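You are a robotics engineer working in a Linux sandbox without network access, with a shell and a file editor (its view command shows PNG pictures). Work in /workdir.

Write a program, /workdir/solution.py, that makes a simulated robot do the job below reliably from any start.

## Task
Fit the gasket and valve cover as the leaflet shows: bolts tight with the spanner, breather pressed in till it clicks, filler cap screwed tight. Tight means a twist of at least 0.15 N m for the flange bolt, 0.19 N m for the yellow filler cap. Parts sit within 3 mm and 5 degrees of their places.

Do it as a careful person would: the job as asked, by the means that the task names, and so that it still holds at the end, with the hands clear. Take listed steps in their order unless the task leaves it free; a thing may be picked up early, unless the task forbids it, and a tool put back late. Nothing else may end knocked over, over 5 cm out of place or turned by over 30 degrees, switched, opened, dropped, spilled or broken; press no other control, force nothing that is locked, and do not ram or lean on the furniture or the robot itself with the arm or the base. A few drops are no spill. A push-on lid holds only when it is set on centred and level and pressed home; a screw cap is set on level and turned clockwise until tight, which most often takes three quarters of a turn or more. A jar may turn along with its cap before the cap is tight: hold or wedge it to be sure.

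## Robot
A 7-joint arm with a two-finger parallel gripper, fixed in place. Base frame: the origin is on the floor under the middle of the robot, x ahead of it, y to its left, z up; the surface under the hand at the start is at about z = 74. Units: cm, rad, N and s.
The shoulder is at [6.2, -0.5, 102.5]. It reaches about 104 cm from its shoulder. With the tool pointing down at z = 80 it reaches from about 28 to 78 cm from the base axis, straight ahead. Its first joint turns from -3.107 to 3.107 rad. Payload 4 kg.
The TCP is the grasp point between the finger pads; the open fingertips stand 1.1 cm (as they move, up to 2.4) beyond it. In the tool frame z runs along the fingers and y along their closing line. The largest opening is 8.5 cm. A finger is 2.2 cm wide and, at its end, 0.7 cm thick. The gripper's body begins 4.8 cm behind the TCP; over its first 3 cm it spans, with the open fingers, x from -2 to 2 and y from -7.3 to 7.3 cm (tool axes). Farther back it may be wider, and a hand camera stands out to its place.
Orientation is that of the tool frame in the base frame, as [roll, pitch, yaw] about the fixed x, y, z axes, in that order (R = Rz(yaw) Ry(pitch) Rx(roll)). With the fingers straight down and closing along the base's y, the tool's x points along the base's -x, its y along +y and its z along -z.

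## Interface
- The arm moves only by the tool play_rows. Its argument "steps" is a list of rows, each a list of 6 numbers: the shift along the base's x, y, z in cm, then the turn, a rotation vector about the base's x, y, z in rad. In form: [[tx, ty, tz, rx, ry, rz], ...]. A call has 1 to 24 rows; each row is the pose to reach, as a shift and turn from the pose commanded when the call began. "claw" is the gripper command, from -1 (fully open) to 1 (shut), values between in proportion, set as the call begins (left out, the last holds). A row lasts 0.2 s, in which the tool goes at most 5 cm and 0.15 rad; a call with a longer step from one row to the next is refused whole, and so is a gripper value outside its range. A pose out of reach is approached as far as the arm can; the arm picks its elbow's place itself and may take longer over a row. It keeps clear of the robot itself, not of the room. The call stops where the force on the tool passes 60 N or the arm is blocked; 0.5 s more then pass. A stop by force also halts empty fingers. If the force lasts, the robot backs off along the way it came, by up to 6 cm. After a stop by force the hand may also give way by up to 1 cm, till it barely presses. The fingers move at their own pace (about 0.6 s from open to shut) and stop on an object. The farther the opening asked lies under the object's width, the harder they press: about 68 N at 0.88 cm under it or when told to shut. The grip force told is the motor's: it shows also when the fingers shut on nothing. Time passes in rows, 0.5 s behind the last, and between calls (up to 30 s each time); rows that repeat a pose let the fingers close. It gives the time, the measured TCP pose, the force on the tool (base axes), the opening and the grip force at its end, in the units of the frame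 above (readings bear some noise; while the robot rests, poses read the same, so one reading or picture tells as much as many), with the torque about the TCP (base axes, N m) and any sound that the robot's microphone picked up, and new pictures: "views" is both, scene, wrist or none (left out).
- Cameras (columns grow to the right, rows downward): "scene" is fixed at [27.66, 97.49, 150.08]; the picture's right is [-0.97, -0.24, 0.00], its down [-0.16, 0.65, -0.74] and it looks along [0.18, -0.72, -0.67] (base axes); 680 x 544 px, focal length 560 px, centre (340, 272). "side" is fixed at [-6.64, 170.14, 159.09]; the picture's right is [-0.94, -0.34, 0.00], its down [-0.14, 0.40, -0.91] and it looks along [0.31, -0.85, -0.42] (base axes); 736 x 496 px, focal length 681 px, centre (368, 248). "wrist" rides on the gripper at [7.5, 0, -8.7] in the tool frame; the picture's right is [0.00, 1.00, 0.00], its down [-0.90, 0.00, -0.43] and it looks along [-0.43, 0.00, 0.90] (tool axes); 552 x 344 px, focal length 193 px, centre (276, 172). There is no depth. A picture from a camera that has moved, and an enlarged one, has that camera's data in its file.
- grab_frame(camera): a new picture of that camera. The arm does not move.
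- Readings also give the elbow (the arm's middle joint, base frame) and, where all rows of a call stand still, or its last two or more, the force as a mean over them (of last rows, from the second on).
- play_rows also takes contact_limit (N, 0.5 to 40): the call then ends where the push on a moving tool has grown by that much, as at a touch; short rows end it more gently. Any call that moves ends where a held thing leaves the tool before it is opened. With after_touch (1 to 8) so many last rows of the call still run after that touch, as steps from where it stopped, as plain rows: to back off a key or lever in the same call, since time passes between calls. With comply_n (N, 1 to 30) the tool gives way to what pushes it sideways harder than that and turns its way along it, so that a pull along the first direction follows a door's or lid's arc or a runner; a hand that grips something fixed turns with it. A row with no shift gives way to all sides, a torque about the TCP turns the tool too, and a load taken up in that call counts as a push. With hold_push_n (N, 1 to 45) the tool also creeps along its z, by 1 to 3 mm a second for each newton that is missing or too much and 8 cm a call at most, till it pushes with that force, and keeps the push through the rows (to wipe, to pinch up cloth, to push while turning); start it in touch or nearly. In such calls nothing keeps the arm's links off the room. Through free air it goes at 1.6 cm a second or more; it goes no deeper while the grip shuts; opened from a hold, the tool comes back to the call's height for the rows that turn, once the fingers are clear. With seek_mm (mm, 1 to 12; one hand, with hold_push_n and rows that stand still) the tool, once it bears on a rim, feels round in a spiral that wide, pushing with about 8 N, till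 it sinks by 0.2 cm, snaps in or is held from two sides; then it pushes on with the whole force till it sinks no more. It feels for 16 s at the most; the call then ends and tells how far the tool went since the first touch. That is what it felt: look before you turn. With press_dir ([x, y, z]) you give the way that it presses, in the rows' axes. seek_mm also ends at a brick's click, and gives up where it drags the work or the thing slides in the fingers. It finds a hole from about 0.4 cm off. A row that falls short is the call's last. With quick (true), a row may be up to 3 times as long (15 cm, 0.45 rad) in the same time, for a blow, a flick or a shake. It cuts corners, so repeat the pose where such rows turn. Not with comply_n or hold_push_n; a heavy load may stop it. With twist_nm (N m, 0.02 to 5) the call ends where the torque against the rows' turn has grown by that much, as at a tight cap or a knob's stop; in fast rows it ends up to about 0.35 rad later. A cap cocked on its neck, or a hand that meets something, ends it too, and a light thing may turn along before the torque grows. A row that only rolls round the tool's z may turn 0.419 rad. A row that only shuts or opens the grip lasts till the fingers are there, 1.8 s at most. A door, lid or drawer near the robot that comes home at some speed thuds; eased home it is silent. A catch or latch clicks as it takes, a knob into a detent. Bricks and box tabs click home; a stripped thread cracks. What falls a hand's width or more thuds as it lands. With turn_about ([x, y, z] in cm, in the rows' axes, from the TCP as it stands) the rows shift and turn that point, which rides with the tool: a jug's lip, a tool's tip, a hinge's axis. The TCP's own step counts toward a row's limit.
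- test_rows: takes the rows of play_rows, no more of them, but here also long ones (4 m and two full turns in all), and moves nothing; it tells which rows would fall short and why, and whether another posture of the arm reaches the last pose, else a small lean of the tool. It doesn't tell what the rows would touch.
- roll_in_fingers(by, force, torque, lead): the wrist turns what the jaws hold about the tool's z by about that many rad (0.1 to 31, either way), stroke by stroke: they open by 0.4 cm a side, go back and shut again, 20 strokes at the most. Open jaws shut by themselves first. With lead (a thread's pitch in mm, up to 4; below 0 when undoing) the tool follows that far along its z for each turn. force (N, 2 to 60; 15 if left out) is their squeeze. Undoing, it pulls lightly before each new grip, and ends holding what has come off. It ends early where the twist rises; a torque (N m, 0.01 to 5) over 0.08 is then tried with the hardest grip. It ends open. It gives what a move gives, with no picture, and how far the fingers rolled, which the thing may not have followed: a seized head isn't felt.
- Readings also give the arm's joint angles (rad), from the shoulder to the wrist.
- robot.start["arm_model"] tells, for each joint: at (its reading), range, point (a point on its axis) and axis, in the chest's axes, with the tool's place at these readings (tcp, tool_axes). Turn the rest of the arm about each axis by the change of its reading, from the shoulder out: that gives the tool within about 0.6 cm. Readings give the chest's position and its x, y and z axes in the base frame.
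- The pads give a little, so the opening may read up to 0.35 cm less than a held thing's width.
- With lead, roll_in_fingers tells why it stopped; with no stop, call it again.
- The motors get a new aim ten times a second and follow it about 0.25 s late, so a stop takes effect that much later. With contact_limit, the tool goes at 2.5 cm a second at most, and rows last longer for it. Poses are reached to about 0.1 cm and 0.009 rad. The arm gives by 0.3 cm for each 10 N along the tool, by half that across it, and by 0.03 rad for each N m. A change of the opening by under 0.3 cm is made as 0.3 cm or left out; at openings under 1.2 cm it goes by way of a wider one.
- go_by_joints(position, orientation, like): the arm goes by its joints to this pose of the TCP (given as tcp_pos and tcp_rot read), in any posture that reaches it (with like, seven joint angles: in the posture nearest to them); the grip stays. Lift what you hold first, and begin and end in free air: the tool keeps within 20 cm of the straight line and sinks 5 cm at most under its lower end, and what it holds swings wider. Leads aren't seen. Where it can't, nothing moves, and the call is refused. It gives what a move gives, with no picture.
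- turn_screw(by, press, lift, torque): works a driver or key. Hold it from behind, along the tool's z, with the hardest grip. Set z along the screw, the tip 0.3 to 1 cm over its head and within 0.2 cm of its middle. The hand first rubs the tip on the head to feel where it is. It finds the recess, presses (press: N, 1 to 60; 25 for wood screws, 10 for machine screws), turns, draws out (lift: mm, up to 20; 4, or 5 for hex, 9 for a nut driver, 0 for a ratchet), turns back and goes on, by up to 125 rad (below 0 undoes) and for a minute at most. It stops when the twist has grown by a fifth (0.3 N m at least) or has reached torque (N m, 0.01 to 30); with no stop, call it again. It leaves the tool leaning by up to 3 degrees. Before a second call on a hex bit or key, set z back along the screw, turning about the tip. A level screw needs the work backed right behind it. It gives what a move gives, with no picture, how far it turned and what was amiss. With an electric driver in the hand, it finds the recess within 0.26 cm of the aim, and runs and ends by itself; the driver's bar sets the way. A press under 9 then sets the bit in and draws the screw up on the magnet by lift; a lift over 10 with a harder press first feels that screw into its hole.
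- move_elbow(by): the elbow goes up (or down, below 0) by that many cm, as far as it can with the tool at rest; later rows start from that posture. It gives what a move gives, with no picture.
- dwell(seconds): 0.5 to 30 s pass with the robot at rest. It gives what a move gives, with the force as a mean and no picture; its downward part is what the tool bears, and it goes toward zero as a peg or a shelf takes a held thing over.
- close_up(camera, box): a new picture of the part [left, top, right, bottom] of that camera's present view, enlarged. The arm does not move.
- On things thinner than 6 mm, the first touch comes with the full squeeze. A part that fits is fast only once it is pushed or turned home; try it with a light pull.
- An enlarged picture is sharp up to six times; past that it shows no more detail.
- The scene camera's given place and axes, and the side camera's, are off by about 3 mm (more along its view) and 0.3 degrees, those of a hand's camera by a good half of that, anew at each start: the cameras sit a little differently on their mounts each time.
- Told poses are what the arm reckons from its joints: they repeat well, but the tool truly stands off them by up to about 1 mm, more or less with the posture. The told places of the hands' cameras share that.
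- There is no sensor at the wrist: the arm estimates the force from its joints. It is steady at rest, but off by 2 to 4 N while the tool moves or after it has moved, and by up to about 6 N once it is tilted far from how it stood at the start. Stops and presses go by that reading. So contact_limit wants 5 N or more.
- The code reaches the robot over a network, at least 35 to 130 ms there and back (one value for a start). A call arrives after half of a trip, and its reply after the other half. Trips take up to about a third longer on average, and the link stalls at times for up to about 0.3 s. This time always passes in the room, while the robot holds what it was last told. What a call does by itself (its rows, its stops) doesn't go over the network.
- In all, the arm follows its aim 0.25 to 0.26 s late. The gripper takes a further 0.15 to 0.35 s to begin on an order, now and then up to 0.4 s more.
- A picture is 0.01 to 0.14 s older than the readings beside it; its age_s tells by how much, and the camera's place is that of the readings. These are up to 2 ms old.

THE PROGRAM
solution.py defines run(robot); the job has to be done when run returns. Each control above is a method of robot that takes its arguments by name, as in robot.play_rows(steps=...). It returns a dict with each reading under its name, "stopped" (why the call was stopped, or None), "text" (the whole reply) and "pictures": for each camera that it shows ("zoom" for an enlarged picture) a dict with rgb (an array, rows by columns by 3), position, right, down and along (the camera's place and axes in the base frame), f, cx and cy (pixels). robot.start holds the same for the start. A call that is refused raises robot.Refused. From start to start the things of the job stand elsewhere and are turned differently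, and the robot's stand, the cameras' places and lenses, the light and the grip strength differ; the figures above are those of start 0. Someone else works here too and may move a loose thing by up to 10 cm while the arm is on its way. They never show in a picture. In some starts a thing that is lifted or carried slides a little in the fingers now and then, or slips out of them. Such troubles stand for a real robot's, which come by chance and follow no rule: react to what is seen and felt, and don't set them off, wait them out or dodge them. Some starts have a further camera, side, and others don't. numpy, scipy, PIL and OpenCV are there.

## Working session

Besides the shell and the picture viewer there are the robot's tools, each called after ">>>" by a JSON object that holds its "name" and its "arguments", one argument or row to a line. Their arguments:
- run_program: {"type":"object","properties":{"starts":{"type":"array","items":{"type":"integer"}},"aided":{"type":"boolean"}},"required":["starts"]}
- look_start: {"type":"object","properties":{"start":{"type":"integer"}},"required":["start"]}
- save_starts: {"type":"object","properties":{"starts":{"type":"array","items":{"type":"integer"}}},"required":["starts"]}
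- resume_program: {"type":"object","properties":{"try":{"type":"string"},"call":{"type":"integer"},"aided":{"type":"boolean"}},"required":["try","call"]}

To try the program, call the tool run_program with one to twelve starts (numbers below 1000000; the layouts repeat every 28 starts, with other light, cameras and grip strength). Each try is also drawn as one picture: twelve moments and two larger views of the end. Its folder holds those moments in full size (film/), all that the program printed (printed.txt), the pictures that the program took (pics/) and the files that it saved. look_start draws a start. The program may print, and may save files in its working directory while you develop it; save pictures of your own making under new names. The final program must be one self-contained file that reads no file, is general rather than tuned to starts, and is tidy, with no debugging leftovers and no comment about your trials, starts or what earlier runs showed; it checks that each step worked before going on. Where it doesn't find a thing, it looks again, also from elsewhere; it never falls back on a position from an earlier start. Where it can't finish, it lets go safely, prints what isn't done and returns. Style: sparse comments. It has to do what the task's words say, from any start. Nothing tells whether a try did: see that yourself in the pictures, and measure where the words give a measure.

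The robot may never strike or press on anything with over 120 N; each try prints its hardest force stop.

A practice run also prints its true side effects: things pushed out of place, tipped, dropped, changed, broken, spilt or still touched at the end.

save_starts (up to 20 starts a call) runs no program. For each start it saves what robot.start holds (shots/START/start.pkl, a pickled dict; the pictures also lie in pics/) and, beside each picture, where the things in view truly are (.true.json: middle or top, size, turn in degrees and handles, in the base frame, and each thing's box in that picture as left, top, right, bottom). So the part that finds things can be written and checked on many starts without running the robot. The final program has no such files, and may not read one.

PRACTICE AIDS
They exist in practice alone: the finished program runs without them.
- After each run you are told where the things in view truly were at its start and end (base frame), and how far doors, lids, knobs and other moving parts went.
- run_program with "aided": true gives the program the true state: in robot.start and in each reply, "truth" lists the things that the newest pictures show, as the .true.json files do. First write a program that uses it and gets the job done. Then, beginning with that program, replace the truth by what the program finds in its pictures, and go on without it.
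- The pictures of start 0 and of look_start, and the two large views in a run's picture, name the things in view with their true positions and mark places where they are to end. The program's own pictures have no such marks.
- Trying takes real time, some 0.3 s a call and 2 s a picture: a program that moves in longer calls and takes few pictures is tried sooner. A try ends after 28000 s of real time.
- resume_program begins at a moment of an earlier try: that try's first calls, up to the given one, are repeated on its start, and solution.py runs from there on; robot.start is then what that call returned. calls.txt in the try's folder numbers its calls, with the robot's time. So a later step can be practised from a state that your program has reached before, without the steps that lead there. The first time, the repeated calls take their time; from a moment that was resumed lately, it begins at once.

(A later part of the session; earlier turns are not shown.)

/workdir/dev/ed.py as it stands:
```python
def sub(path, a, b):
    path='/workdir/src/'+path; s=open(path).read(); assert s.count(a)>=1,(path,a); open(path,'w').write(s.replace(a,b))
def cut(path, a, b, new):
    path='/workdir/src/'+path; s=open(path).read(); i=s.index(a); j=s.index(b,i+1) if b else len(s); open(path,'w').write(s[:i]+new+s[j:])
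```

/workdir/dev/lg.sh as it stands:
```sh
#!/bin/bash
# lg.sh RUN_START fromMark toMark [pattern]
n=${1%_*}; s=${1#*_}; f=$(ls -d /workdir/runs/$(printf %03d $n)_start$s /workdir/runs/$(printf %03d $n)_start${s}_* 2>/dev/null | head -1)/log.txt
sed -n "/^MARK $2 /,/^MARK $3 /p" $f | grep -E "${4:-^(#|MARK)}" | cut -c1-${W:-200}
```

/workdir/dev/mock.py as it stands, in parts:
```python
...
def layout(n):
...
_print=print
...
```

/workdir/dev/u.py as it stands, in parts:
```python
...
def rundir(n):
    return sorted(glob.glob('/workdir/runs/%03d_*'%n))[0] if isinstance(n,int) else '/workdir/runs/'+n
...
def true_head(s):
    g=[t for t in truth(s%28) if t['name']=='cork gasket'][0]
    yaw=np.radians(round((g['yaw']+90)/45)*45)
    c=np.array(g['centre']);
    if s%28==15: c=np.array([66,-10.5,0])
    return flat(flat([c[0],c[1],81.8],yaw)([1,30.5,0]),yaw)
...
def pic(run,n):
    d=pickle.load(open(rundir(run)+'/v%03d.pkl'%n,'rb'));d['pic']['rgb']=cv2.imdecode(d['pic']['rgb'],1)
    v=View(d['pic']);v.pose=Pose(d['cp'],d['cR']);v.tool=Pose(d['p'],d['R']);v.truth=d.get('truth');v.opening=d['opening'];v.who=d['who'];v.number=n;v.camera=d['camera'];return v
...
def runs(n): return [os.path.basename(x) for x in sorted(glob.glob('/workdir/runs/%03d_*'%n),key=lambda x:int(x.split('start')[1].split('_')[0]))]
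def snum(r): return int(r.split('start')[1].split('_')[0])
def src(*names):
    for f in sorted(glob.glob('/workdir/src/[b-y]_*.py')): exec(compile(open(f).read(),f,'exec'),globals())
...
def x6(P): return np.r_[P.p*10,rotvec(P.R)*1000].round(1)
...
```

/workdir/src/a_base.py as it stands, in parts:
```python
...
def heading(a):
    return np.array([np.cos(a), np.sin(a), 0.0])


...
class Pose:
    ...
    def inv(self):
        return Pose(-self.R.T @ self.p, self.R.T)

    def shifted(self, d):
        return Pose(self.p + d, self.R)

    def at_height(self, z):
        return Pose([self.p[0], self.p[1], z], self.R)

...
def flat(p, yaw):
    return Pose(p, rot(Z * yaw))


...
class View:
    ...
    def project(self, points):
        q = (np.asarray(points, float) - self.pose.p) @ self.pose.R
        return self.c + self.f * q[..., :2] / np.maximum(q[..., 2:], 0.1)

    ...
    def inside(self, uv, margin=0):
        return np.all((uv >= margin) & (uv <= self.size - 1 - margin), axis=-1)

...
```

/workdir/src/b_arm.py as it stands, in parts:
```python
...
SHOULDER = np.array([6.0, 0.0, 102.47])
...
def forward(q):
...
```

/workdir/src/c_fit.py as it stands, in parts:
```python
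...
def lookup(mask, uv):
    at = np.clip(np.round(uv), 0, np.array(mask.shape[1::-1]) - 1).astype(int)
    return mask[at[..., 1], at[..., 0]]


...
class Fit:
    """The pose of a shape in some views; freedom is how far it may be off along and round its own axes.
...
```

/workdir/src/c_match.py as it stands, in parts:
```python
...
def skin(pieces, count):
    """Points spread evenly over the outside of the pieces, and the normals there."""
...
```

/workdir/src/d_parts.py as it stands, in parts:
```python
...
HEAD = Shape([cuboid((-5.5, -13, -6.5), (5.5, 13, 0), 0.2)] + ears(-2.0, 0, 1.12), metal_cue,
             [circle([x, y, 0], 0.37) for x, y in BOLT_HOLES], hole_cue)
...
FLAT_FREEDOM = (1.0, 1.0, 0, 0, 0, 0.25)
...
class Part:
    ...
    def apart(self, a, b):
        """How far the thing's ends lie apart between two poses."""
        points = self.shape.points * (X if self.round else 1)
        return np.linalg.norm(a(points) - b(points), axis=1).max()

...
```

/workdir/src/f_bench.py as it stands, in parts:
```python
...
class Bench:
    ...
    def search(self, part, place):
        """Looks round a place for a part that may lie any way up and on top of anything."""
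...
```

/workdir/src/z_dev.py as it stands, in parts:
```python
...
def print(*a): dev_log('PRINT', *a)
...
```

```bash
cd /workdir && sed -n '86,89p' runs/026_start9/calls.txt | cut -c1-400; W=260 dev/lg.sh 26_19 3 4 '^[0-9#M]' | grep -v "^# rest" | sed 's/ T \[[^]]*\]//' | grep -B3 -A2 "TROUBLE" | head -30; grep -h "blocked" runs/0{19,2}*/log.txt | sed 's/ T \[[^]]*\]//' | cut -c1-230 | head
```

```text
86 164.4 s play_rows
87 166.8 s play_rows
88 168.9 s play_rows
89 172.4 s go_by_joints
81 170.5 play {'contact_limit': 25} [78.45, 43.35, 79.98] [3.142, -0.557, 0.897] F [0.2, -0.3, -4.9] o 4.0 75.4   grasp/take q [0.454, 1.229, -0.003, 0.679, -0.333, 0.75, 0.632]
82 172.2 play {'claw': -0.46} [78.45, 43.37, 79.97] [3.141, -0.558, 0.899] F [-0.3, -0.2, 0.1] o 6.24 0.0  ['mean force: [-0.27, -0.24, -1.07]'] grip/release q [0.454, 1.229, -0.003, 0.677, -0.333, 0.75, 0.634]
83 174.6 play {'contact_limit': 25} [78.42, 43.39, 83.98] [3.141, -0.558, 0.899] F [0.5, -0.9, 0.4] o 6.24 0.0   release/grasp q [0.457, 1.183, 0.007, 0.651, -0.323, 0.82, 0.604]
# TROUBLE lay the cover the cover does not come free
84 176.6 play {'contact_limit': 25} [78.4, 43.41, 86.97] [3.14, -0.558, 0.899] F [0.3, -1.0, -0.1] o 6.24 0.1   let_go/attempt q [0.459, 1.154, 0.014, 0.618, -0.312, 0.88, 0.581]
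MARK 3r 84 lay the cover cpu 39
--
97 199.8 play {'claw': 1.0} [78.38, 43.24, 79.93] [-3.14, 0.555, -2.237] F [-0.2, -1.3, 0.1] o 4.0 76.5  ['mean force: [0.04, -0.63, 0.71]'] grip/grasp q [0.457, 1.227, 0.012, 0.681, -0.354, 0.754, -2.494]
98 202.3 play {'contact_limit': 25} [77.87, 42.96, 81.43] [3.129, 0.527, -2.244] F [0.4, -1.0, -5.4] o 4.0 76.3   grasp/take q [0.461, 1.211, 0.03, 0.653, -0.349, 0.826, -2.519]
99 204.3 play {} [77.51, 42.77, 84.05] [3.117, 0.501, -2.251] F [1.2, -0.1, -6.3] o 4.0 76.6 stopped in row 3: the arm was blocked  go/go q [0.466, 1.194, 0.052, 0.592, -0.344, 0.93, -2.555]
# TROUBLE lay the cover the arm could not rise
100 206.3 play {'contact_limit': 25} [77.43, 42.81, 86.42] [3.114, 0.496, -2.253] F [-0.3, -0.3, -4.9] o 4.0 76.6   let_go/attempt q [0.469, 1.182, 0.063, 0.543, -0.34, 0.997, -2.578]
101 209.7 go_b {} [76.9, 41.62, 83.93] [3.138, 0.553, -2.101] F [0.2, -1.0, -5.7] o 4.0 76.4   swing/go q [0.41, 1.155, -0.003, 0.714, -0.421, 0.859, -2.302]
--
119 242.5 play {'contact_limit': 25} [77.03, 41.95, 79.99] [3.141, -0.415, 1.042] F [0.2, -1.1, -0.4] o 4.0 76.1   grasp/take q [0.452, 1.319, 0.028, 0.401, -0.29, 1.089, 0.684]
120 244.1 play {'claw': -0.46} [77.02, 41.93, 79.77] [3.141, -0.415, 1.042] F [-0.1, -0.5, -0.1] o 6.24 0.1  ['mean force: [-0.29, -0.71, 0.07]'] grip/release q [0.452, 1.319, 0.028, 0.407, -0.29, 1.082, 0.686]
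121 246.7 play {'contact_limit': 25} [77.12, 41.94, 83.81] [3.141, -0.417, 1.042] F [1.4, 0.0, -0.9] o 6.24 0.1   release/grasp q [0.45, 1.297, 0.031, 0.33, -0.281, 1.178, 0.658]
# TROUBLE lay the cover the cover does not come free
122 248.8 play {'contact_limit': 25} [77.1, 41.94, 86.77] [3.141, -0.415, 1.042] F [-1.9, -0.9, 0.0] o 6.24 0.1   let_go/attempt q [0.45, 1.293, 0.037, 0.243, -0.276, 1.265, 0.634]
MARK 3rrr 122 lay the cover cpu 44
--
135 272.9 play {'claw': 1.0} [77.03, 41.9, 80.09] [-3.142, 0.419, -2.101] F [-0.7, 0.3, 3.9] o 4.0 76.4  ['mean force: [-0.58, -0.15, 1.22]'] grip/grasp q [0.466, 1.311, 0.113, 0.419, -0.382, 1.084, -2.433]
136 275.4 play {'contact_limit': 25} [76.54, 41.62, 81.59] [3.126, 0.393, -2.108] F [1.2, -0.6, -7.4] o 4.0 76.7   grasp/take q [0.464, 1.314, 0.124, 0.349, -0.375, 1.175, -2.464]
137 278.2 play {} [73.49, 39.85, 84.33] [3.072, 0.316, -2.128] F [0.5, -0.5, -6.1] o 4.0 77.2 stopped in row 6: the arm was blocked  go/go q [0.464, 1.237, 0.126, 0.414, -0.365, 1.278, -2.484]
# TROUBLE lay the cover the arm could not rise
138 280.9 play {'contact_limit': 25} [74.27, 40.32, 91.91] [3.103, 0.356, -2.117] F [-0.4, 0.6, -5.4] o 4.0 76.8   let_go/attempt q [0.461, 1.203, 0.134, 0.258, -0.36, 1.408, -2.531]
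139 285.5 go_b {} [70.97, 44.85, 83.9] [3.136, 0.417, -2.096] F [0.8, -1.3, -4.9] o 4.0 76.7   swing/go q [0.529, 1.112, 0.023, 0.747, -0.284, 0.939, -2.491]
345 1260.2 go_b {} [64.25, 5.96, 92.9] [3.082, -0.095, 0.756] F [2.4, 1.0, -0.5] o 1.09 72.6 the arm was blocked ['stopped: the arm was blocked; the commanded pose is now the measured one'] swing/go q [0.117, 0.667, 0.042, 1.292, 
PRINT tighten bolt 3: the arm was stopped on its way: the arm was blocked; the commanded pose is now the measured one
# TROUBLE tighten bolt 3 the arm was stopped on its way: the arm was blocked; the commanded pose is now the measured one
494 1493.3 play {} [69.85, 14.89, 89.78] [-3.122, -0.285, 1.8] F [2.3, 0.9, 0.5] o 1.09 73.1 stopped in row 3: the arm was blocked  go/go q [0.049, 1.021, -0.157, 0.723, -0.148, 1.452, 1.689]
496 1497.2 play {} [69.71, 15.58, 91.27] [-3.077, -0.291, 1.757] F [-0.1, 1.4, -0.4] o 1.09 72.9 stopped in row 3: the arm was blocked  go/go q [0.063, 1.052, -0.161, 0.607, -0.15, 1.566, 1.625]
80 165.6 play {'contact_limit': 25} [85.91, 40.83, 80.21] [-3.112, -0.8, 0.876] F [-0.8, -2.4, -5.6] o 4.0 76.4 stopped in row 6: the arm was blocked  grasp/take q [0.332, 1.328, -0.012, 0.595, -0.71, 0.637, 1.016]
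80 169.2 play {'contact_limit': 25} [77.86, 43.17, 81.1] [-3.124, -0.524, 0.889] F [-0.8, -1.6, -5.9] o 4.0 75.6 stopped in row 6: the arm was blocked  grasp/take q [0.459, 1.222, 0.014, 0.637, -0.326, 0.833, 0.6]
99 204.3 play {} [77.51, 42.77, 84.05] [3.117, 0.501, -2.251] F [1.2, -0.1, -6.3] o 4.0 76.6 stopped in row 3: the arm was blocked  go/go q [0.466, 1.194, 0.052, 0.592, -0.344, 0.93, -2.555]
118 241.2 play {'contact_limit': 25} [76.36, 41.63, 80.84] [-3.117, -0.386, 1.033] F [0.9, -1.5, -5.2] o 4.0 76.0 stopped in row 6: the arm was blocked  grasp/take q [0.452, 1.328, 0.035, 0.34, -0.286, 1.173, 0.661]
137 278.2 play {} [73.49, 39.85, 84.33] [3.072, 0.316, -2.128] F [0.5, -0.5, -6.1] o 4.0 77.2 stopped in row 6: the arm was blocked  go/go q [0.464, 1.237, 0.126, 0.414, -0.365, 1.278, -2.484]
```

```bash
cd /workdir && cat > /tmp/tq.py <<'E'
__name__='x';exec(open('/workdir/dev/mock.py').read())
import re,ast
_print([ (n,round(np.linalg.norm((layout(n)[1][cover][0].p-SHOULDER)[:2]))) for n in range(28)])
rows=[]
for f in sorted(glob.glob('runs/0*/log.txt')):
    prev=None
    for l in open(f):
        m=re.search(r' q (\[.*\])$',l)
        if not m or not l[0].isdigit(): continue
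        q=np.array(ast.literal_eval(m.group(1)));t=float(l.split()[1])
        o=re.search(r' o ([\d.]+) ([\d.]+)',l)
        if prev is not None and o and float(o.group(2))>30 and (3.8<float(o.group(1))<4.2 or 7.8<float(o.group(1))<8.2) and (q[1]<prev[1]-.004 or 'blocked' in l):
            e,w,T=forward(prev);d=heading(prev[0]);r=[(x-SHOULDER)@d for x in (e,w,T.p)]
            rows.append((round(.3*r[0]+.4*r[1]+.3*r[2],1),f[5:-8],l.split()[0],l.split()[2],np.round(r).tolist(),round(q[1]-prev[1],3),round(t-pt,1),'BLOCK' if 'blocked' in l else ''))
        prev,pt=q,t
for r in sorted(rows)[::-1][:34]: _print(*r)
E
python3 /tmp/tq.py
```

```text
[(0, 79), (1, 82), (2, 74), (3, 82), (4, 69), (5, 81), (6, 81), (7, 72), (8, 76), (9, 80), (10, 81), (11, 72), (12, 77), (13, 69), (14, 70), (15, 77), (16, 69), (17, 77), (18, 66), (19, 85), (20, 77), (21, 79), (22, 75), (23, 77), (24, 79), (25, 76), (26, 76), (27, 69)]
67.2 025_start19 80 play [41.0, 70.0, 90.0] -0.012 3.0 BLOCK
67.0 025_start19 81 go_b [41.0, 70.0, 89.0] -0.262 3.8 
65.7 026_start19 117 play [41.0, 72.0, 82.0] -0.009 1.8 
65.6 026_start19 118 play [41.0, 72.0, 82.0] 0.009 3.0 BLOCK
65.5 026_start19 137 play [41.0, 72.0, 82.0] -0.077 2.8 BLOCK
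65.5 026_start19 119 play [41.0, 72.0, 81.0] -0.009 1.3 
65.2 026_start3 78 play [41.0, 71.0, 82.0] -0.016 2.4 
65.2 025_start3 67 play [40.0, 71.0, 82.0] -0.009 2.3 
65.1 026_start3 79 play [40.0, 72.0, 81.0] -0.225 2.8 
65.1 025_start3 68 play [40.0, 72.0, 81.0] -0.227 2.8 
65.0 026_start9 87 play [41.0, 72.0, 80.0] -0.065 2.4 BLOCK
65.0 026_start9 86 play [41.0, 72.0, 80.0] -0.005 2.3 
64.8 026_start19 98 play [40.0, 69.0, 84.0] -0.016 2.5 
64.8 026_start19 80 play [40.0, 69.0, 84.0] -0.007 2.9 BLOCK
64.8 025_start1 66 play [40.0, 71.0, 81.0] -0.025 2.5 
64.7 021_start9 83 play [40.0, 72.0, 79.0] -0.168 1.8 
64.7 021_start9 82 play [41.0, 72.0, 79.0] -0.016 2.3 
64.6 026_start19 99 play [39.0, 69.0, 83.0] -0.017 2.0 BLOCK
64.6 026_start19 101 go_b [39.0, 70.0, 83.0] -0.027 3.4 
64.6 026_start19 100 play [39.0, 70.0, 83.0] -0.012 2.0 
64.6 025_start1 67 go_b [40.0, 71.0, 81.0] -0.283 2.0 
64.5 025_start6 63 play [40.0, 71.0, 81.0] -0.035 2.4 
64.4 025_start6 64 play [40.0, 71.0, 80.0] -0.151 1.9 
64.3 026_start9 108 play [40.0, 71.0, 80.0] -0.141 1.9 
64.3 026_start9 107 play [40.0, 71.0, 80.0] -0.021 2.3 
64.3 026_start9 106 play [40.0, 71.0, 80.0] -0.006 2.2 
64.3 026_start5 79 play [40.0, 71.0, 80.0] -0.034 2.4 
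64.3 024_start5 64 play [40.0, 71.0, 80.0] -0.034 2.4 
64.2 026_start5 80 play [40.0, 71.0, 80.0] -0.143 2.0 
64.2 024_start5 65 play [40.0, 71.0, 80.0] -0.146 2.0 
64.1 025_start24 69 play [40.0, 71.0, 79.0] -0.027 2.6 
64.0 025_start24 70 play [40.0, 71.0, 79.0] -0.165 2.3 
64.0 024_start10 66 play [40.0, 70.0, 81.0] -0.038 2.3 
63.9 025_start21 70 play [41.0, 71.0, 77.0] -0.04 2.3 
```

```bash
cd /workdir && grep -H "^# laid" runs/026*/log.txt | sed 's/runs.026_start//; s/.log.txt:# laid//' | cut -c1-150; W=150 dev/lg.sh 26_9 3rr 3rrr | head -24; cat src/c_fit.py
```

```text
19 gasket <[0.04, 0.04, 0.03] [-0.3, -0.5, -0.2]> <[0.03, 0.04, 0.0] [0.0, 0.0, -0.3]> 0.48 0.12 0.14 gas(0,0,0;0) [([72.0, 5.0, 82.0], -90.0, 0)]
19 cover <[-0.01, -0.02, -0.04] [-0.2, 0.2, -0.2]> <[-0.01, -0.03, 0.0] [0.0, 0.0, -0.2]> 0.56 0.07 0.09 cov(0,1,0;0) [([72.0, 5.0, 84.8], -90.0, 0)]
19 cover <[-0.03, -0.04, -0.04] [-0.1, 0.2, 0.0]> <[-0.02, -0.05, 0.0] [0.0, 0.0, 0.0]> 0.53 0.06 0.09 cov(1,1,0;0) [([72.0, 5.0, 84.8], -90.0, 0)]
25 gasket <[-0.02, -0.07, 0.03] [0.2, 0.1, 0.0]> <[-0.01, -0.02, 0.0] [0.0, 0.0, 0.0]> 0.67 0.02 0.11 gas(1,0,0;0) [([62.0, 15.0, 82.0], -90.0, 0)]
25 cover <[-0.03, 0.03, -0.02] [0.1, 0.1, 0.1]> <[-0.03, 0.03, 0.0] [0.0, 0.0, 0.2]> 0.63 0.08 0.04 cov(1,0,0;0) [([62.0, 15.0, 84.8], -90.0, 0)]
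25 cover <[-0.01, 0.02, -0.03] [0.1, 0.2, 0.2]> <[-0.01, 0.02, 0.0] [0.0, 0.0, 0.2]> 0.56 0.06 0.07 cov(0,0,0;0) [([62.0, 15.0, 84.8], -90.0, 0)]
26 gasket <[-0.01, 0.09, -0.1] [0.1, -0.3, 0.1]> <[-0.03, 0.05, 0.0] [0.0, 0.0, 0.2]> 0.56 0.1 0.17 gas(0,0,0;0) [([62.0, 15.0, 82.0], -90.0, 0)]
26 cover <[-0.04, -0.03, -0.07] [-0.1, 0.2, 0.2]> <[-0.03, -0.01, 0.0] [0.0, 0.0, 0.2]> 0.52 0.07 0.1 cov(0,0,0;0) [([62.0, 15.0, 84.8], -90.0, 0)]
26 cover <[-0.02, -0.04, -0.08] [-0.2, 0.4, 0.2]> <[-0.0, -0.03, 0.0] [0.0, 0.0, 0.2]> 0.43 0.06 0.17 cov(0,0,0;0) [([62.0, 15.0, 84.8], -90.0, 0)]
27 gasket <[-0.01, -0.04, 0.1] [-0.1, 0.4, 0.0]> <[0.0, -0.0, 0.0] [0.0, 0.0, 0.1]> 0.62 0.02 0.17 gas(1,0,0;0) [([57.0, 10.0, 82.0], -90.0, 0)]
27 cover <[-0.07, 0.05, -0.0] [-0.0, 0.0, -0.1]> <[-0.07, 0.05, 0.0] [0.0, 0.0, -0.1]> 0.54 0.11 0.01 cov(0,0,0;0) [([56.9, 10.0, 84.8], -90.0, 0)]
27 cover <[-0.05, 0.07, 0.02] [0.1, 0.2, -0.2]> <[-0.04, 0.08, 0.0] [0.0, 0.0, -0.2]> 0.48 0.13 0.07 cov(0,-1,0;0) [([56.9, 10.0, 84.8], -90.0, 0)]
3 gasket <[-0.01, -0.03, 0.08] [-0.0, 0.1, 0.3]> <[-0.02, -0.0, 0.0] [0.0, 0.0, 0.3]> 0.62 0.08 0.1 gas(1,-1,0;0) [([67.0, 24.9, 82.0], -90.0, 0)]
3 cover <[-0.07, 0.01, 0.02] [0.1, -0.2, 0.2]> <[-0.05, 0.0, 0.0] [0.0, 0.0, 0.1]> 0.42 0.06 0.08 cov(1,-1,0;0) [([67.0, 24.9, 84.8], -90.0, 0)]
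3 cover <[-0.05, -0.01, -0.02] [-0.1, -0.7, 0.4]> <[-0.01, -0.01, 0.0] [0.0, 0.0, 0.1]> 0.4 0.03 0.18 cov(1,-1,0;0) [([67.0, 24.9, 84.8], -90.0, 0)]
4 gasket <[-0.03, -0.07, 0.1] [-0.1, 0.2, -0.1]> <[0.0, -0.02, 0.0] [0.0, 0.0, 0.0]> 0.56 0.03 0.16 gas(-1,0,0;0) [([61.9, 10.0, 82.0], -90.0, 0)]
4 cover <[-0.0, 0.06, -0.05] [0.1, 0.2, -0.1]> <[-0.0, 0.05, 0.0] [0.0, 0.0, -0.1]> 0.52 0.07 0.08 cov(0,-1,0;0) [([62.0, 10.0, 84.8], -90.0, 0)]
4 cover <[-0.02, 0.05, -0.03] [0.2, 0.3, -0.1]> <[-0.02, 0.05, 0.0] [0.0, 0.0, -0.1]> 0.5 0.07 0.1 cov(1,-1,0;0) [([62.0, 10.0, 84.8], -90.0, 0)]
5 gasket <[-0.04, -0.09, 0.09] [-0.2, -0.4, 0.2]> <[-0.05, -0.09, 0.0] [0.0, 0.0, 0.2]> 0.63 0.13 0.18 gas(0,1,0;0) [([67.0, 19.9, 82.0], -90.0, 0)]
5 cover <[0.05, -0.06, 0.05] [-0.3, -0.4, 0.0]> <[0.05, -0.05, 0.0] [0.0, 0.0, 0.0]> 0.55 0.08 0.14 cov(-1,0,0;0) [([67.0, 19.9, 84.8], -90.0, 0)]
5 cover <[0.06, -0.05, 0.05] [-0.3, -0.2, -0.1]> <[0.07, -0.05, 0.0] [0.0, 0.0, -0.0]> 0.54 0.09 0.13 cov(-1,0,0;0) [([67.0, 19.9, 84.8], -90.0, 0)]
9 gasket <[0.03, 0.09, 0.06] [0.2, 0.1, -0.1]> <[0.04, 0.07, 0.0] [0.0, 0.0, -0.1]> 0.51 0.1 0.11 gas(0,0,0;0) [([72.0, 15.1, 82.0], -90.0, 0)]
9 cover <[-0.09, -0.04, -0.1] [-0.3, 0.3, 0.0]> <[-0.06, -0.05, 0.0] [0.0, 0.0, -0.1]> 0.33 0.1 0.2 cov(2,0,0;0) [([72.0, 14.9, 84.8], -90.0, 0)]
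9 cover <[-0.07, -0.04, -0.11] [-0.1, 0.3, 0.0]> <[-0.03, -0.05, 0.0] [0.0, 0.0, -0.0]> 0.39 0.06 0.17 cov(1,0,0;0) [([72.0, 14.9, 84.8], -90.0, 0)]
9 cover <[-0.07, -0.05, -0.12] [-0.1, 0.3, 0.0]> <[-0.04, -0.07, 0.0] [0.0, 0.0, 0.0]> 0.35 0.08 0.18 cov(1,0,0;0) [([72.0, 14.9, 84.8], -90.0, 0)]
MARK 3rr 131 lay the cover cpu 43
# laid cover <[-0.07, -0.04, -0.11] [-0.1, 0.3, 0.0]> <[-0.03, -0.05, 0.0] [0.0, 0.0, -0.0]> 0.39 0.06 0.17 cov(1,0,0;0) [([72.0, 14.9, 84.8], -90.0, 
# search cover 3 0.01 <[36.48, 8.87, 84.39] [39.4, 44.4, 95.1]> cov(334,57,-12;0)
# search cover 2 0.0 <[64.11, 3.23, 76.97] [5.7, 11.7, 124.4]> cov(75,114,52;0)
# search cover 3 0.01 <[31.55, 5.76, 76.62] [6.1, 9.4, 86.3]> cov(400,91,55;0)
# search cover 3 0.0 <[43.31, 9.41, 84.11] [12.2, 7.6, 76.6]> cov(281,57,-19;0)
# search cover 3 0.0 <[36.75, 75.31, 74.54] [0.6, -4.5, 15.1]> cov(355,-604,76;0)
# search cover 3 0.01 <[29.01, 13.72, 75.07] [-0.2, 5.3, -104.4]> cov(428,13,70;0)
# search cover 3 0.01 <[32.94, -12.08, 75.02] [4.1, 2.3, 50.9]> cov(389,271,71;0)
# search cover 3 0.01 <[26.24, 34.82, 77.71] [-37.5, -16.0, -133.6]> cov(447,-209,48;0)
# search cover 3 0.02 <[117.37, 40.23, 77.94] [-3.6, 21.9, -138.4]> cov(-458,-246,43;0)
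# search cover 3 0.0 <[119.81, 37.02, 75.07] [4.7, 5.1, 170.8]> cov(-480,-223,70;0)
# search cover 3 0.01 <[37.11, -37.0, 78.34] [-12.0, 17.3, -10.0]> cov(340,514,39;0)
# search cover 3 0.03 <[117.68, 60.31, 75.39] [-14.7, 2.3, -175.7]> cov(-461,-453,68;0)
# TROUBLE lay the cover the cover was not found
MARK 3rrr 228 lay the cover cpu 101


# ---------------------------------------------------------------- fitting shapes to pictures

def circle(centre, radius, n=32, axis=2):
    a = np.arange(n) * 2 * np.pi / n
    return np.roll(np.column_stack([np.cos(a), np.sin(a), 0 * a]), axis + 1, 1) * radius + centre


def cuboid(low, high, bevel=0.0):
    corners = np.stack(np.meshgrid(*zip(low, high)), -1).reshape(-1, 3).astype(float)
    if not bevel:
        return corners
    inward = np.sign(corners.mean(0) - corners) * bevel
    outs = unit([[1, 0, 0], [0, 1, 0], [0, 0, 1], [1, 1, 0], [1, 0, 1], [0, 1, 1], [1, 1, 1]])
    return np.vstack([corners + inward * (1 - out) for out in outs])


def post(x, y, profile, n=32):
    """An upright solid of revolution from (height, radius) pairs."""
    return np.vstack([circle([x, y, z], r, n) for z, r in profile])


def rod(profile, n=32):
    """A solid of revolution round x from (x, radius) pairs."""
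    return np.vstack([circle([x, 0, 0], r, n, 0) for x, r in profile])


class Shape:
    """Convex pieces that stand out by cue, and the rims of holes that stand out by rim_cue."""

    def __init__(self, pieces=(), cue=None, rims=(), rim_cue=None):
        self.pieces, self.cue, self.rims, self.rim_cue = list(pieces), cue, list(rims), rim_cue
        self.points = np.vstack(self.pieces + self.rims)
        self.middle = (self.points.min(0) + self.points.max(0)) / 2

    def placed(self, pose):
        return [pose(piece) for piece in self.pieces]

    def moved(self, pose):
        return Shape(self.placed(pose), self.cue, [pose(rim) for rim in self.rims], self.rim_cue)


def shadow(view, pieces, grow=0):
    """The part of the picture that convex pieces cover."""
    mask = np.zeros(view.rgb.shape[:2], np.uint8)
    for piece in pieces:
        uv = np.clip(view.project(piece), -2e4, 2e4)
        cv2.fillConvexPoly(mask, cv2.convexHull(np.round(uv * 16).astype(np.int32)), 1, shift=4)
    return cv2.dilate(mask, np.ones((2 * grow + 1,) * 2, np.uint8)) > 0


def sample(image, uv):
    """Values of a picture at a grid of places, which has two axes before the last."""
    uv = uv.astype(np.float32)
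    return cv2.remap(image, uv[..., 0], uv[..., 1], cv2.INTER_LINEAR, borderMode=cv2.BORDER_REPLICATE)


def lookup(mask, uv):
    at = np.clip(np.round(uv), 0, np.array(mask.shape[1::-1]) - 1).astype(int)
    return mask[at[..., 1], at[..., 0]]


def outline(view, pose, pieces):
    """Points on the outline of the pieces, and the outward normals in the picture."""
    points, normals = [], []
    for piece in pieces:
        uv = view.project(pose(piece))
        loop = cv2.convexHull(uv.astype(np.float32), returnPoints=False)[:, 0]
        loop = np.r_[loop, loop[0]]
        sides = np.diff(uv[loop], axis=0)
        run = np.r_[0, np.cumsum(np.linalg.norm(sides, axis=1) + 1e-9)]
        n = int(np.clip(run[-1] / 4, 14, 300))
        at = (np.arange(n) + 0.5) * run[-1] / n
        points.append(np.column_stack([np.interp(at, run, piece[loop, k]) for k in range(3)]))
        normals.append(unit(sides[np.searchsorted(run, at) - 1][:, ::-1] * [1, -1] + 1e-9))
    points, normals = np.vstack(points), np.vstack(normals)
    uv, body = view.project(pose(points)), shadow(view, [pose(piece) for piece in pieces])
    keep = view.inside(uv, 2) & ~lookup(body, uv + 2 * normals) & ~lookup(body, uv + 4 * normals)
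    return points[keep], normals[keep]


class Edges:
    """Where a picture shows an edge near each outline point."""

    def __init__(self, view, image, pose, pieces, reach, hidden):
        points, normals = outline(view, pose, pieces)
        keep = ~lookup(hidden, view.project(pose(points)))
        self.view, self.points, self.normals = view, points[keep], normals[keep]
        self.found, self.weight, self.scale = np.zeros((0, 2)), np.zeros(0), 1.0
        if not keep.any():
            return
        world = pose(self.points)
        uv = view.project(world)
        self.scale = view.f / np.median((world - view.pose.p) @ view.pose.R[:, 2])
        span = float(np.clip(reach * self.scale, 2.5, 60))
        side = self.normals[:, None, ::-1] * [1, -1]

        def across(picture, middle, along):
            line = middle[:, None] + along[:, None] * self.normals[:, None]
            return sum(sample(picture, line + k * side).astype(np.float32) for k in (-1.5, -0.5, 0.5, 1.5)) / 4

        along = np.arange(-np.ceil(span) - 3, np.ceil(span) + 3.1, 0.5)
        profile = across(image, uv, along)
        fall, drop = (profile[:, 6 - k:len(along) - 6 - k] - profile[:, 6 + k:len(along) - 6 + k] for k in (2, 5))
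        if profile.ndim == 3:
            fall, drop = np.linalg.norm(fall, axis=2), np.linalg.norm(drop, axis=2)
        along, fall = along[7:-7], fall + 0.5 * drop
        peak = (fall[:, 1:-1] >= fall[:, :-2]) & (fall[:, 1:-1] > fall[:, 2:])
        liking = peak * np.sqrt(np.maximum(fall[:, 1:-1], 0)) * np.exp(-0.4 * (along / span) ** 2)
        rows, best = np.arange(len(uv)), liking.argmax(1)
        self.found = uv + along[best, None] * self.normals
        self.weight = np.clip(drop[rows, best + 1], 0, 1) ** 2 * (liking.max(1) > 0)

        # The edge lies where half of the outer colour is mixed in, whatever the shading inside.
        colours = across(view.rgb, self.found, np.arange(-3.25, 3.3, 0.5))
        inner, outer = colours[:, :2].mean(1), colours[:, -2:].mean(1)
        tone = unit(inner + 3)
        axis = outer - inner - 0.95 * tone * np.sum((outer - inner) * tone, 1, keepdims=True)
        mix = np.einsum("nkc,nc->nk", colours - inner[:, None], axis)
        mix /= np.sum((outer - inner) * axis, 1, keepdims=True) + 1e-3
        self.found += np.clip(3.5 - 0.5 * np.clip(mix, 0, 1).sum(1, keepdims=True), -1.5, 1.5) * self.normals

    def misses(self, pose):
        return np.sum((self.view.project(pose(self.points)) - self.found) * self.normals, 1)


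def nudge(x):
    return Pose(x[:3], rot(x[3:]))


class Fit:
    """The pose of a shape in some views; freedom is how far it may be off along and round its own axes.

    quality is the share of the outline that lies on an edge.
    """

    def __init__(self, views, shape, guess, freedom, reach=0.5, hiding=()):
        freedom = np.array(freedom, float)
        free = np.flatnonzero(freedom)
        layers = []
        for view in views:
            hidden = shadow(view, list(hiding) + finger_pieces(view.opening, view.tool), 4)
            if shape.cue is finger_cue:
                hidden[:] = False
            layers += [(view, cue(view.rgb).astype(np.float32), pieces, hidden)
                       for cue, pieces in ((shape.cue, shape.pieces), (shape.rim_cue, shape.rims)) if cue]
        x = np.zeros(6)
        for r in np.geomspace(reach, min(reach, 0.05), 6):
            self.edges = [Edges(view, image, guess * nudge(x), pieces, r, hidden)
                          for view, image, pieces, hidden in layers]
            weight = np.concatenate([e.weight for e in self.edges])
            spread = np.concatenate([np.full(len(e.weight), max(0.3 * r * e.scale, 0.5)) for e in self.edges])
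            for _ in range(4):
                miss = self.misses(guess * nudge(x)) / spread
                J = np.column_stack([(self.misses(guess * nudge(x + 1e-4 * np.eye(6)[k])) / spread - miss) / 1e-4
                                     for k in free])
                w = 0.25 * weight / (1 + miss ** 2 / 2) ** 2
                stiff = freedom[free] ** -2.0
                x[free] -= np.linalg.solve(J.T @ (w[:, None] * J) + np.diag(stiff), J.T @ (w * miss) + stiff * x[free])
        self.pose = guess * nudge(x)
        on_edge = (np.abs(self.misses(self.pose)) < 2.5 * spread) & (weight > 0.2)
        self.quality = on_edge.sum() / max(len(on_edge), 20)
        dev_fit(self, views)  # DEV

    def misses(self, pose):
        return np.concatenate([e.misses(pose) for e in self.edges])


def spot(view, shape, rest, cue, area, hiding=(), count=1):
    """Likely poses of a shape that lies as rest says, anywhere in area (frame, half sizes), best first."""
    frame, half = area
    pieces = shape.placed(rest)
    low, high = np.vstack(pieces).min(0), np.vstack(pieces).max(0)
    middle, size = (low + high) / 2, np.linalg.norm((high - low)[:2])
    step = 0.25 if size > 20 else 0.1
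    frame = frame.at_height(middle[2] + 0.2 * (high[2] - low[2]))
    xs, ys = (np.arange(-round(h / step), round(h / step) + 1) * step for h in half)
    uv = view.project(frame(np.stack(np.meshgrid(xs, ys, [0]), -1)[:, :, 0]))
    image = cue(view.rgb) * ~shadow(view, list(hiding) + finger_pieces(view.opening, view.tool), 2)
    plan = sample(image.astype(np.float32), uv) * view.inside(uv)
    n = int(size / 2 / step) + 7
    angles = np.arange(0, 2 * np.pi, min(0.17, 4 * step / size))
    best, turn = np.full(plan.shape, -1.0), np.zeros(plan.shape)
    for angle in angles:
        body = np.zeros((2 * n + 1,) * 2, np.uint8)
        for piece in pieces:
            xy = ((piece - middle) @ rot(Z * angle).T)[:, :2] / step + n
            cv2.fillConvexPoly(body, cv2.convexHull(np.round(xy * 16).astype(np.int32)), 1, shift=4)
        ring = cv2.dilate(body, cv2.getStructuringElement(cv2.MORPH_ELLIPSE, (11, 11))) - body
        score = cv2.filter2D(plan, -1, body / body.sum() - ring / ring.sum(), borderType=cv2.BORDER_CONSTANT)
        turn[score > best], best = angle, np.maximum(best, score)
    found = []
    for _ in range(count):
        _, score, _, (col, row) = cv2.minMaxLoc(best)
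        pose = frame * flat([xs[col], ys[row], middle[2] - frame.p[2]], turn[row, col]) * Pose(-middle) * rest
        found.append((score, pose))
        xy = ((np.vstack(pieces) - middle) @ rot(Z * turn[row, col]).T)[:, :2] / step + (col, row)
        cv2.fillConvexPoly(best, cv2.convexHull(np.round(xy).astype(np.int32)), -1)
    return found
```

```bash
cd /workdir && cat dev/pv.py | head -30; grep -n "^PIC.*ear_views" runs/026_start9/log.txt | awk '{print $2}' | tr '\n' ' '
```

```text
# usage: pv.py RUN n1 n2 a-b ... [-c cols] [-k scale] [-raw]
exec(open('/workdir/dev/u.py').read())
a=sys.argv[1:];cols=3;k=1.0;raw=False
if '-c' in a: i=a.index('-c');cols=int(a[i+1]);del a[i:i+2]
if '-k' in a: i=a.index('-k');k=float(a[i+1]);del a[i:i+2]
if '-raw' in a: a.remove('-raw');raw=True
ims=[];run=None
for t in a:
    if '_' in t:
        n,s=t.split('_');run=os.path.basename(glob.glob('/workdir/runs/%03d_start%s'%(int(n),s))[0] if glob.glob('/workdir/runs/%03d_start%s'%(int(n),s)) else glob.glob('/workdir/runs/%03d_*'%int(n))[0]);F={}
        try:
            f=open(rundir(run)+'/fits.pkl','rb')
            while True:
                rec,q,p,R=pickle.load(f)
                for m in {r[0] for r in rec}: F[m]=([r for r in rec if r[0]==m],q)
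        except (EOFError,FileNotFoundError): pass
        N=len(glob.glob(rundir(run)+'/v[0-9]*.pkl'))
        continue
    ns=range(N-int(t[1:])+1,N+1) if t[0]=='L' else range(int(t.split('-')[0]),int(t.split('-')[-1])+1)
    for n in ns:
        v=pic(run,n);kk=k*552/v.rgb.shape[1] if v.rgb.shape[0]<400 else k*344/v.rgb.shape[0]*1.28
        im=cv2.resize(v.rgb,None,fx=kk,fy=kk,interpolation=cv2.INTER_CUBIC if kk>=1 else cv2.INTER_AREA);q=''
        if n in F and not raw:
            q='%.2f'%F[n][1]
            for _,P,Q,W in F[n][0]:
                for p,qq,w in zip(P,Q,W):
                    good=w>.2 and np.linalg.norm(p-qq)<2
                    cv2.circle(im,tuple(np.round(((p+.5)*kk-.5)*16).astype(int).tolist()),12,(0,255,0) if good else (255,0,0),-1,cv2.LINE_AA,4)
        h=int(344*k);o=max(0,(im.shape[0]-h)//2);im=im[o:o+h]
        ims.append(lab(im,'%s #%d %s %s'%(run[9:],n,[w for w in v.who if w not in('tiles','<listcomp>')][0],q)))
8 9 10 11 12 13 14 15 28 29 30 31 32 33 34 35 52 53 54 55 56 57 58 59 60 61 62 63 64 65 66 67 103 104 105 106 107 108 109 110 
```

```bash
cd /workdir && python3 dev/pv.py 26_9 52-59 -c 3 -k 0.9
```

```text
(no output)
```

View /workdir/dev/v.png

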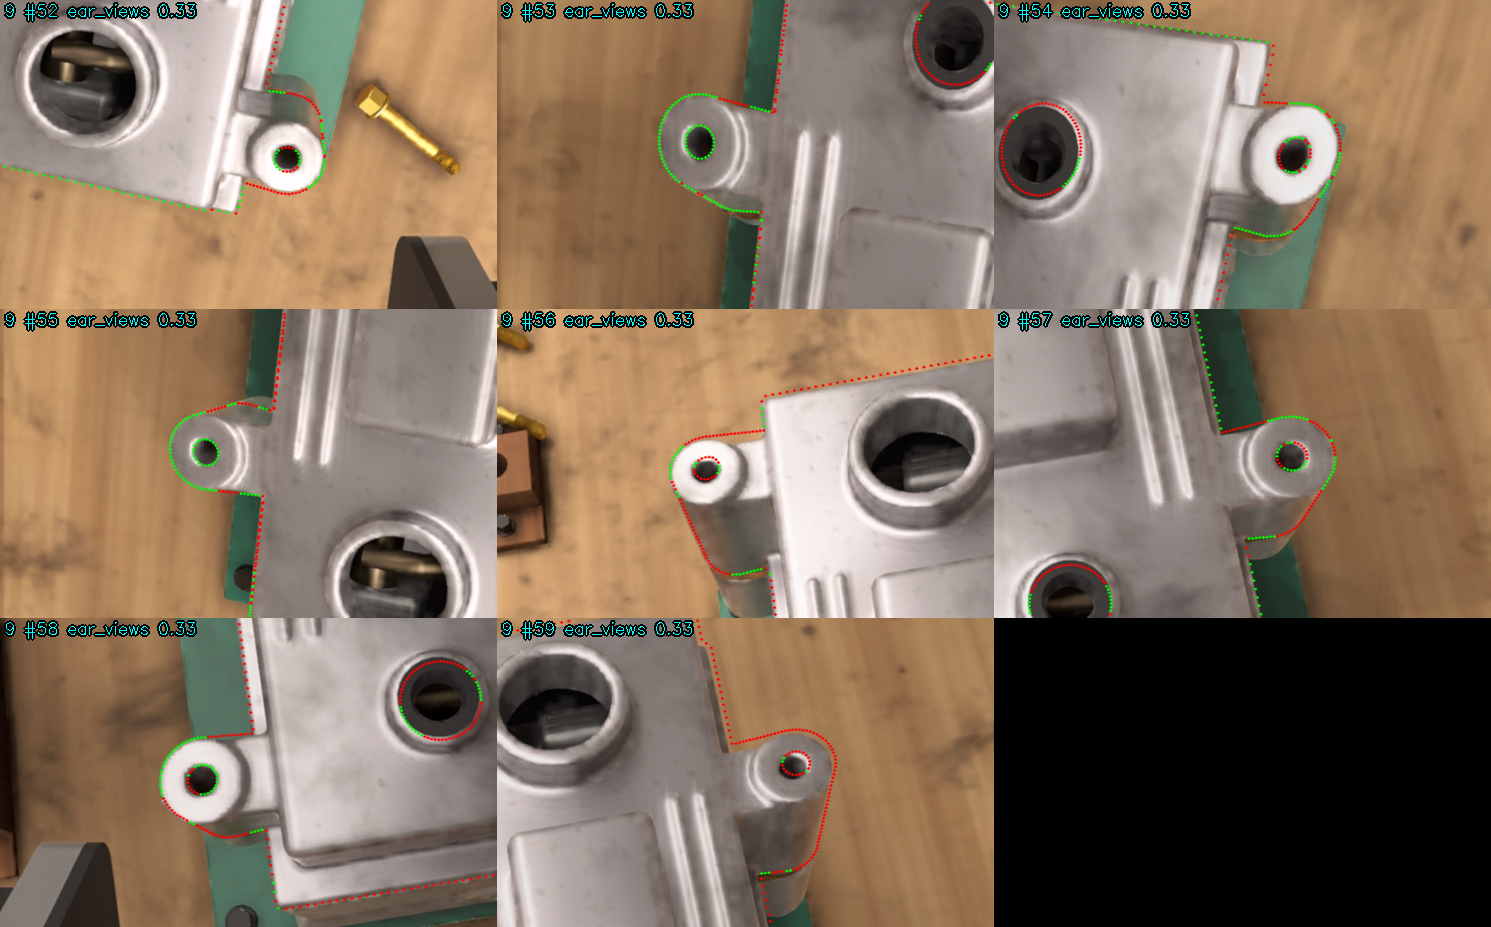

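```bash
cd /workdir && cat > /tmp/e.py <<'E'
import sys; sys.path.insert(0,'dev')
from ed import *
sub('c_fit.py','reach=0.5, hiding=()):\n        freedom','reach=0.5, hiding=(), finest=0.05):\n        freedom')
sub('c_fit.py','np.geomspace(reach, min(reach, 0.05), 6)','np.geomspace(reach, finest, 6)')
E
python3 /tmp/e.py; cat > /tmp/st.py <<'E'
exec(open('/workdir/dev/u.py').read());src()
def cover_of(views,part,pose):
    P=pose(part.skin[part.normals[:,2]>.9]);o=[]
    for v in views:
        uv=v.project(P);o+=list(lookup(part.cue(v.rgb),uv)[v.inside(uv)])
    return np.mean(o)
for r in runs(26):
    ns=[int(l.split()[1]) for l in open(rundir(r)+'/log.txt') if l.startswith('PIC') and 'ear_views' in l]
    G=[[pic(r,n) for n in ns[i:i+8]] for i in (0,8,16)];H=true_head(snum(r));s=r[9:]
    f=[Fit(G[0],HEAD,H,(1,1,0,0,0,.05),.8,finest=k) for k in (.05,.15)];s+=' head %.2f %.2f %s %s'%(f[0].quality,f[1].quality,*[x6(H.inv()*x.pose)[[0,1,5]] for x in f])
    for part,g in ((gasket,1),(gasket,0),(cover,2),(cover,1)):
        seat=H.shifted(.3*Z*(part is cover));free=Fit(G[g],part.shape,seat,(0.5, 0.5, 0.3, 0.05, 0.05, 0.03),.5,finest=.15).pose
        lv=Fit(G[g],part.shape,flat(free.p,free.yaw).at_height(seat.p[2]),FLAT_FREEDOM,.2,finest=.15)
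        s+=' |%s%d q%.2f %.2f %.2f c%.2f'%(part.name[0],g,lv.quality,part.apart(lv.pose,seat),part.apart(free,lv.pose),cover_of(G[g],part,lv.pose))
    print(s)
E
python3 /tmp/st.py
```

```text
3 head 0.51 0.76 [-0.4  0.  -0.3] [-0.4  0.1 -0.2] |g1 q0.92 0.12 0.10 c0.83 |g0 q0.64 0.14 0.64 c0.00 |c2 q0.81 0.14 0.02 c0.93 |c1 q0.07 0.65 0.45 c0.48
4 head 0.57 0.77 [-0.4  0.3 -1.6] [-0.4  0.3 -1.3] |g1 q0.95 0.08 0.14 c0.84 |g0 q0.69 0.15 0.41 c0.00 |c2 q0.75 0.15 0.07 c0.93 |c1 q0.07 0.13 0.32 c0.48
5 head 0.41 0.76 [ 0.3 -0.9 -0.5] [ 0.3 -1.  -1. ] |g1 q0.92 0.19 0.13 c0.80 |g0 q0.73 0.19 0.62 c0.00 |c2 q0.84 0.17 0.14 c0.94 |c1 q0.07 0.55 0.28 c0.46
9 head 0.50 0.83 [-0.9 -0.1 -1.3] [-0.8 -0.1 -1.2] |g1 q0.91 0.12 0.07 c0.82 |g0 q0.73 0.25 0.41 c0.00 |c2 q0.71 0.20 0.20 c0.95 |c1 q0.06 0.43 0.54 c0.51
19 head 0.63 0.87 [-0.3 -0.7 -1.3] [-0.3 -0.7 -1.2] |g1 q0.93 0.11 0.11 c0.86 |g0 q0.65 0.09 0.47 c0.00 |c2 q0.81 0.15 0.10 c0.96 |c1 q0.04 0.30 0.15 c0.46
25 head 0.62 0.83 [-0.4 -0.1  1. ] [-0.4 -0.   0.9] |g1 q0.96 0.09 0.06 c0.87 |g0 q0.63 0.16 0.48 c0.00 |c2 q0.84 0.12 0.04 c0.94 |c1 q0.04 0.67 1.04 c0.40
26 head 0.49 0.87 [ 0.1 -0.2 -1.4] [-0.1 -0.2 -1.4] |g1 q0.93 0.07 0.12 c0.86 |g0 q0.64 0.18 0.57 c0.00 |c2 q0.84 0.07 0.12 c0.95 |c1 q0.03 0.36 1.52 c0.38
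27 head 0.65 0.87 [-0.5 -0.1  1.8] [-0.6 -0.1  1.9] |g1 q0.93 0.10 0.16 c0.84 |g0 q0.73 0.15 0.23 c0.00 |c2 q0.84 0.13 0.04 c0.94 |c1 q0.04 0.45 0.39 c0.47
```

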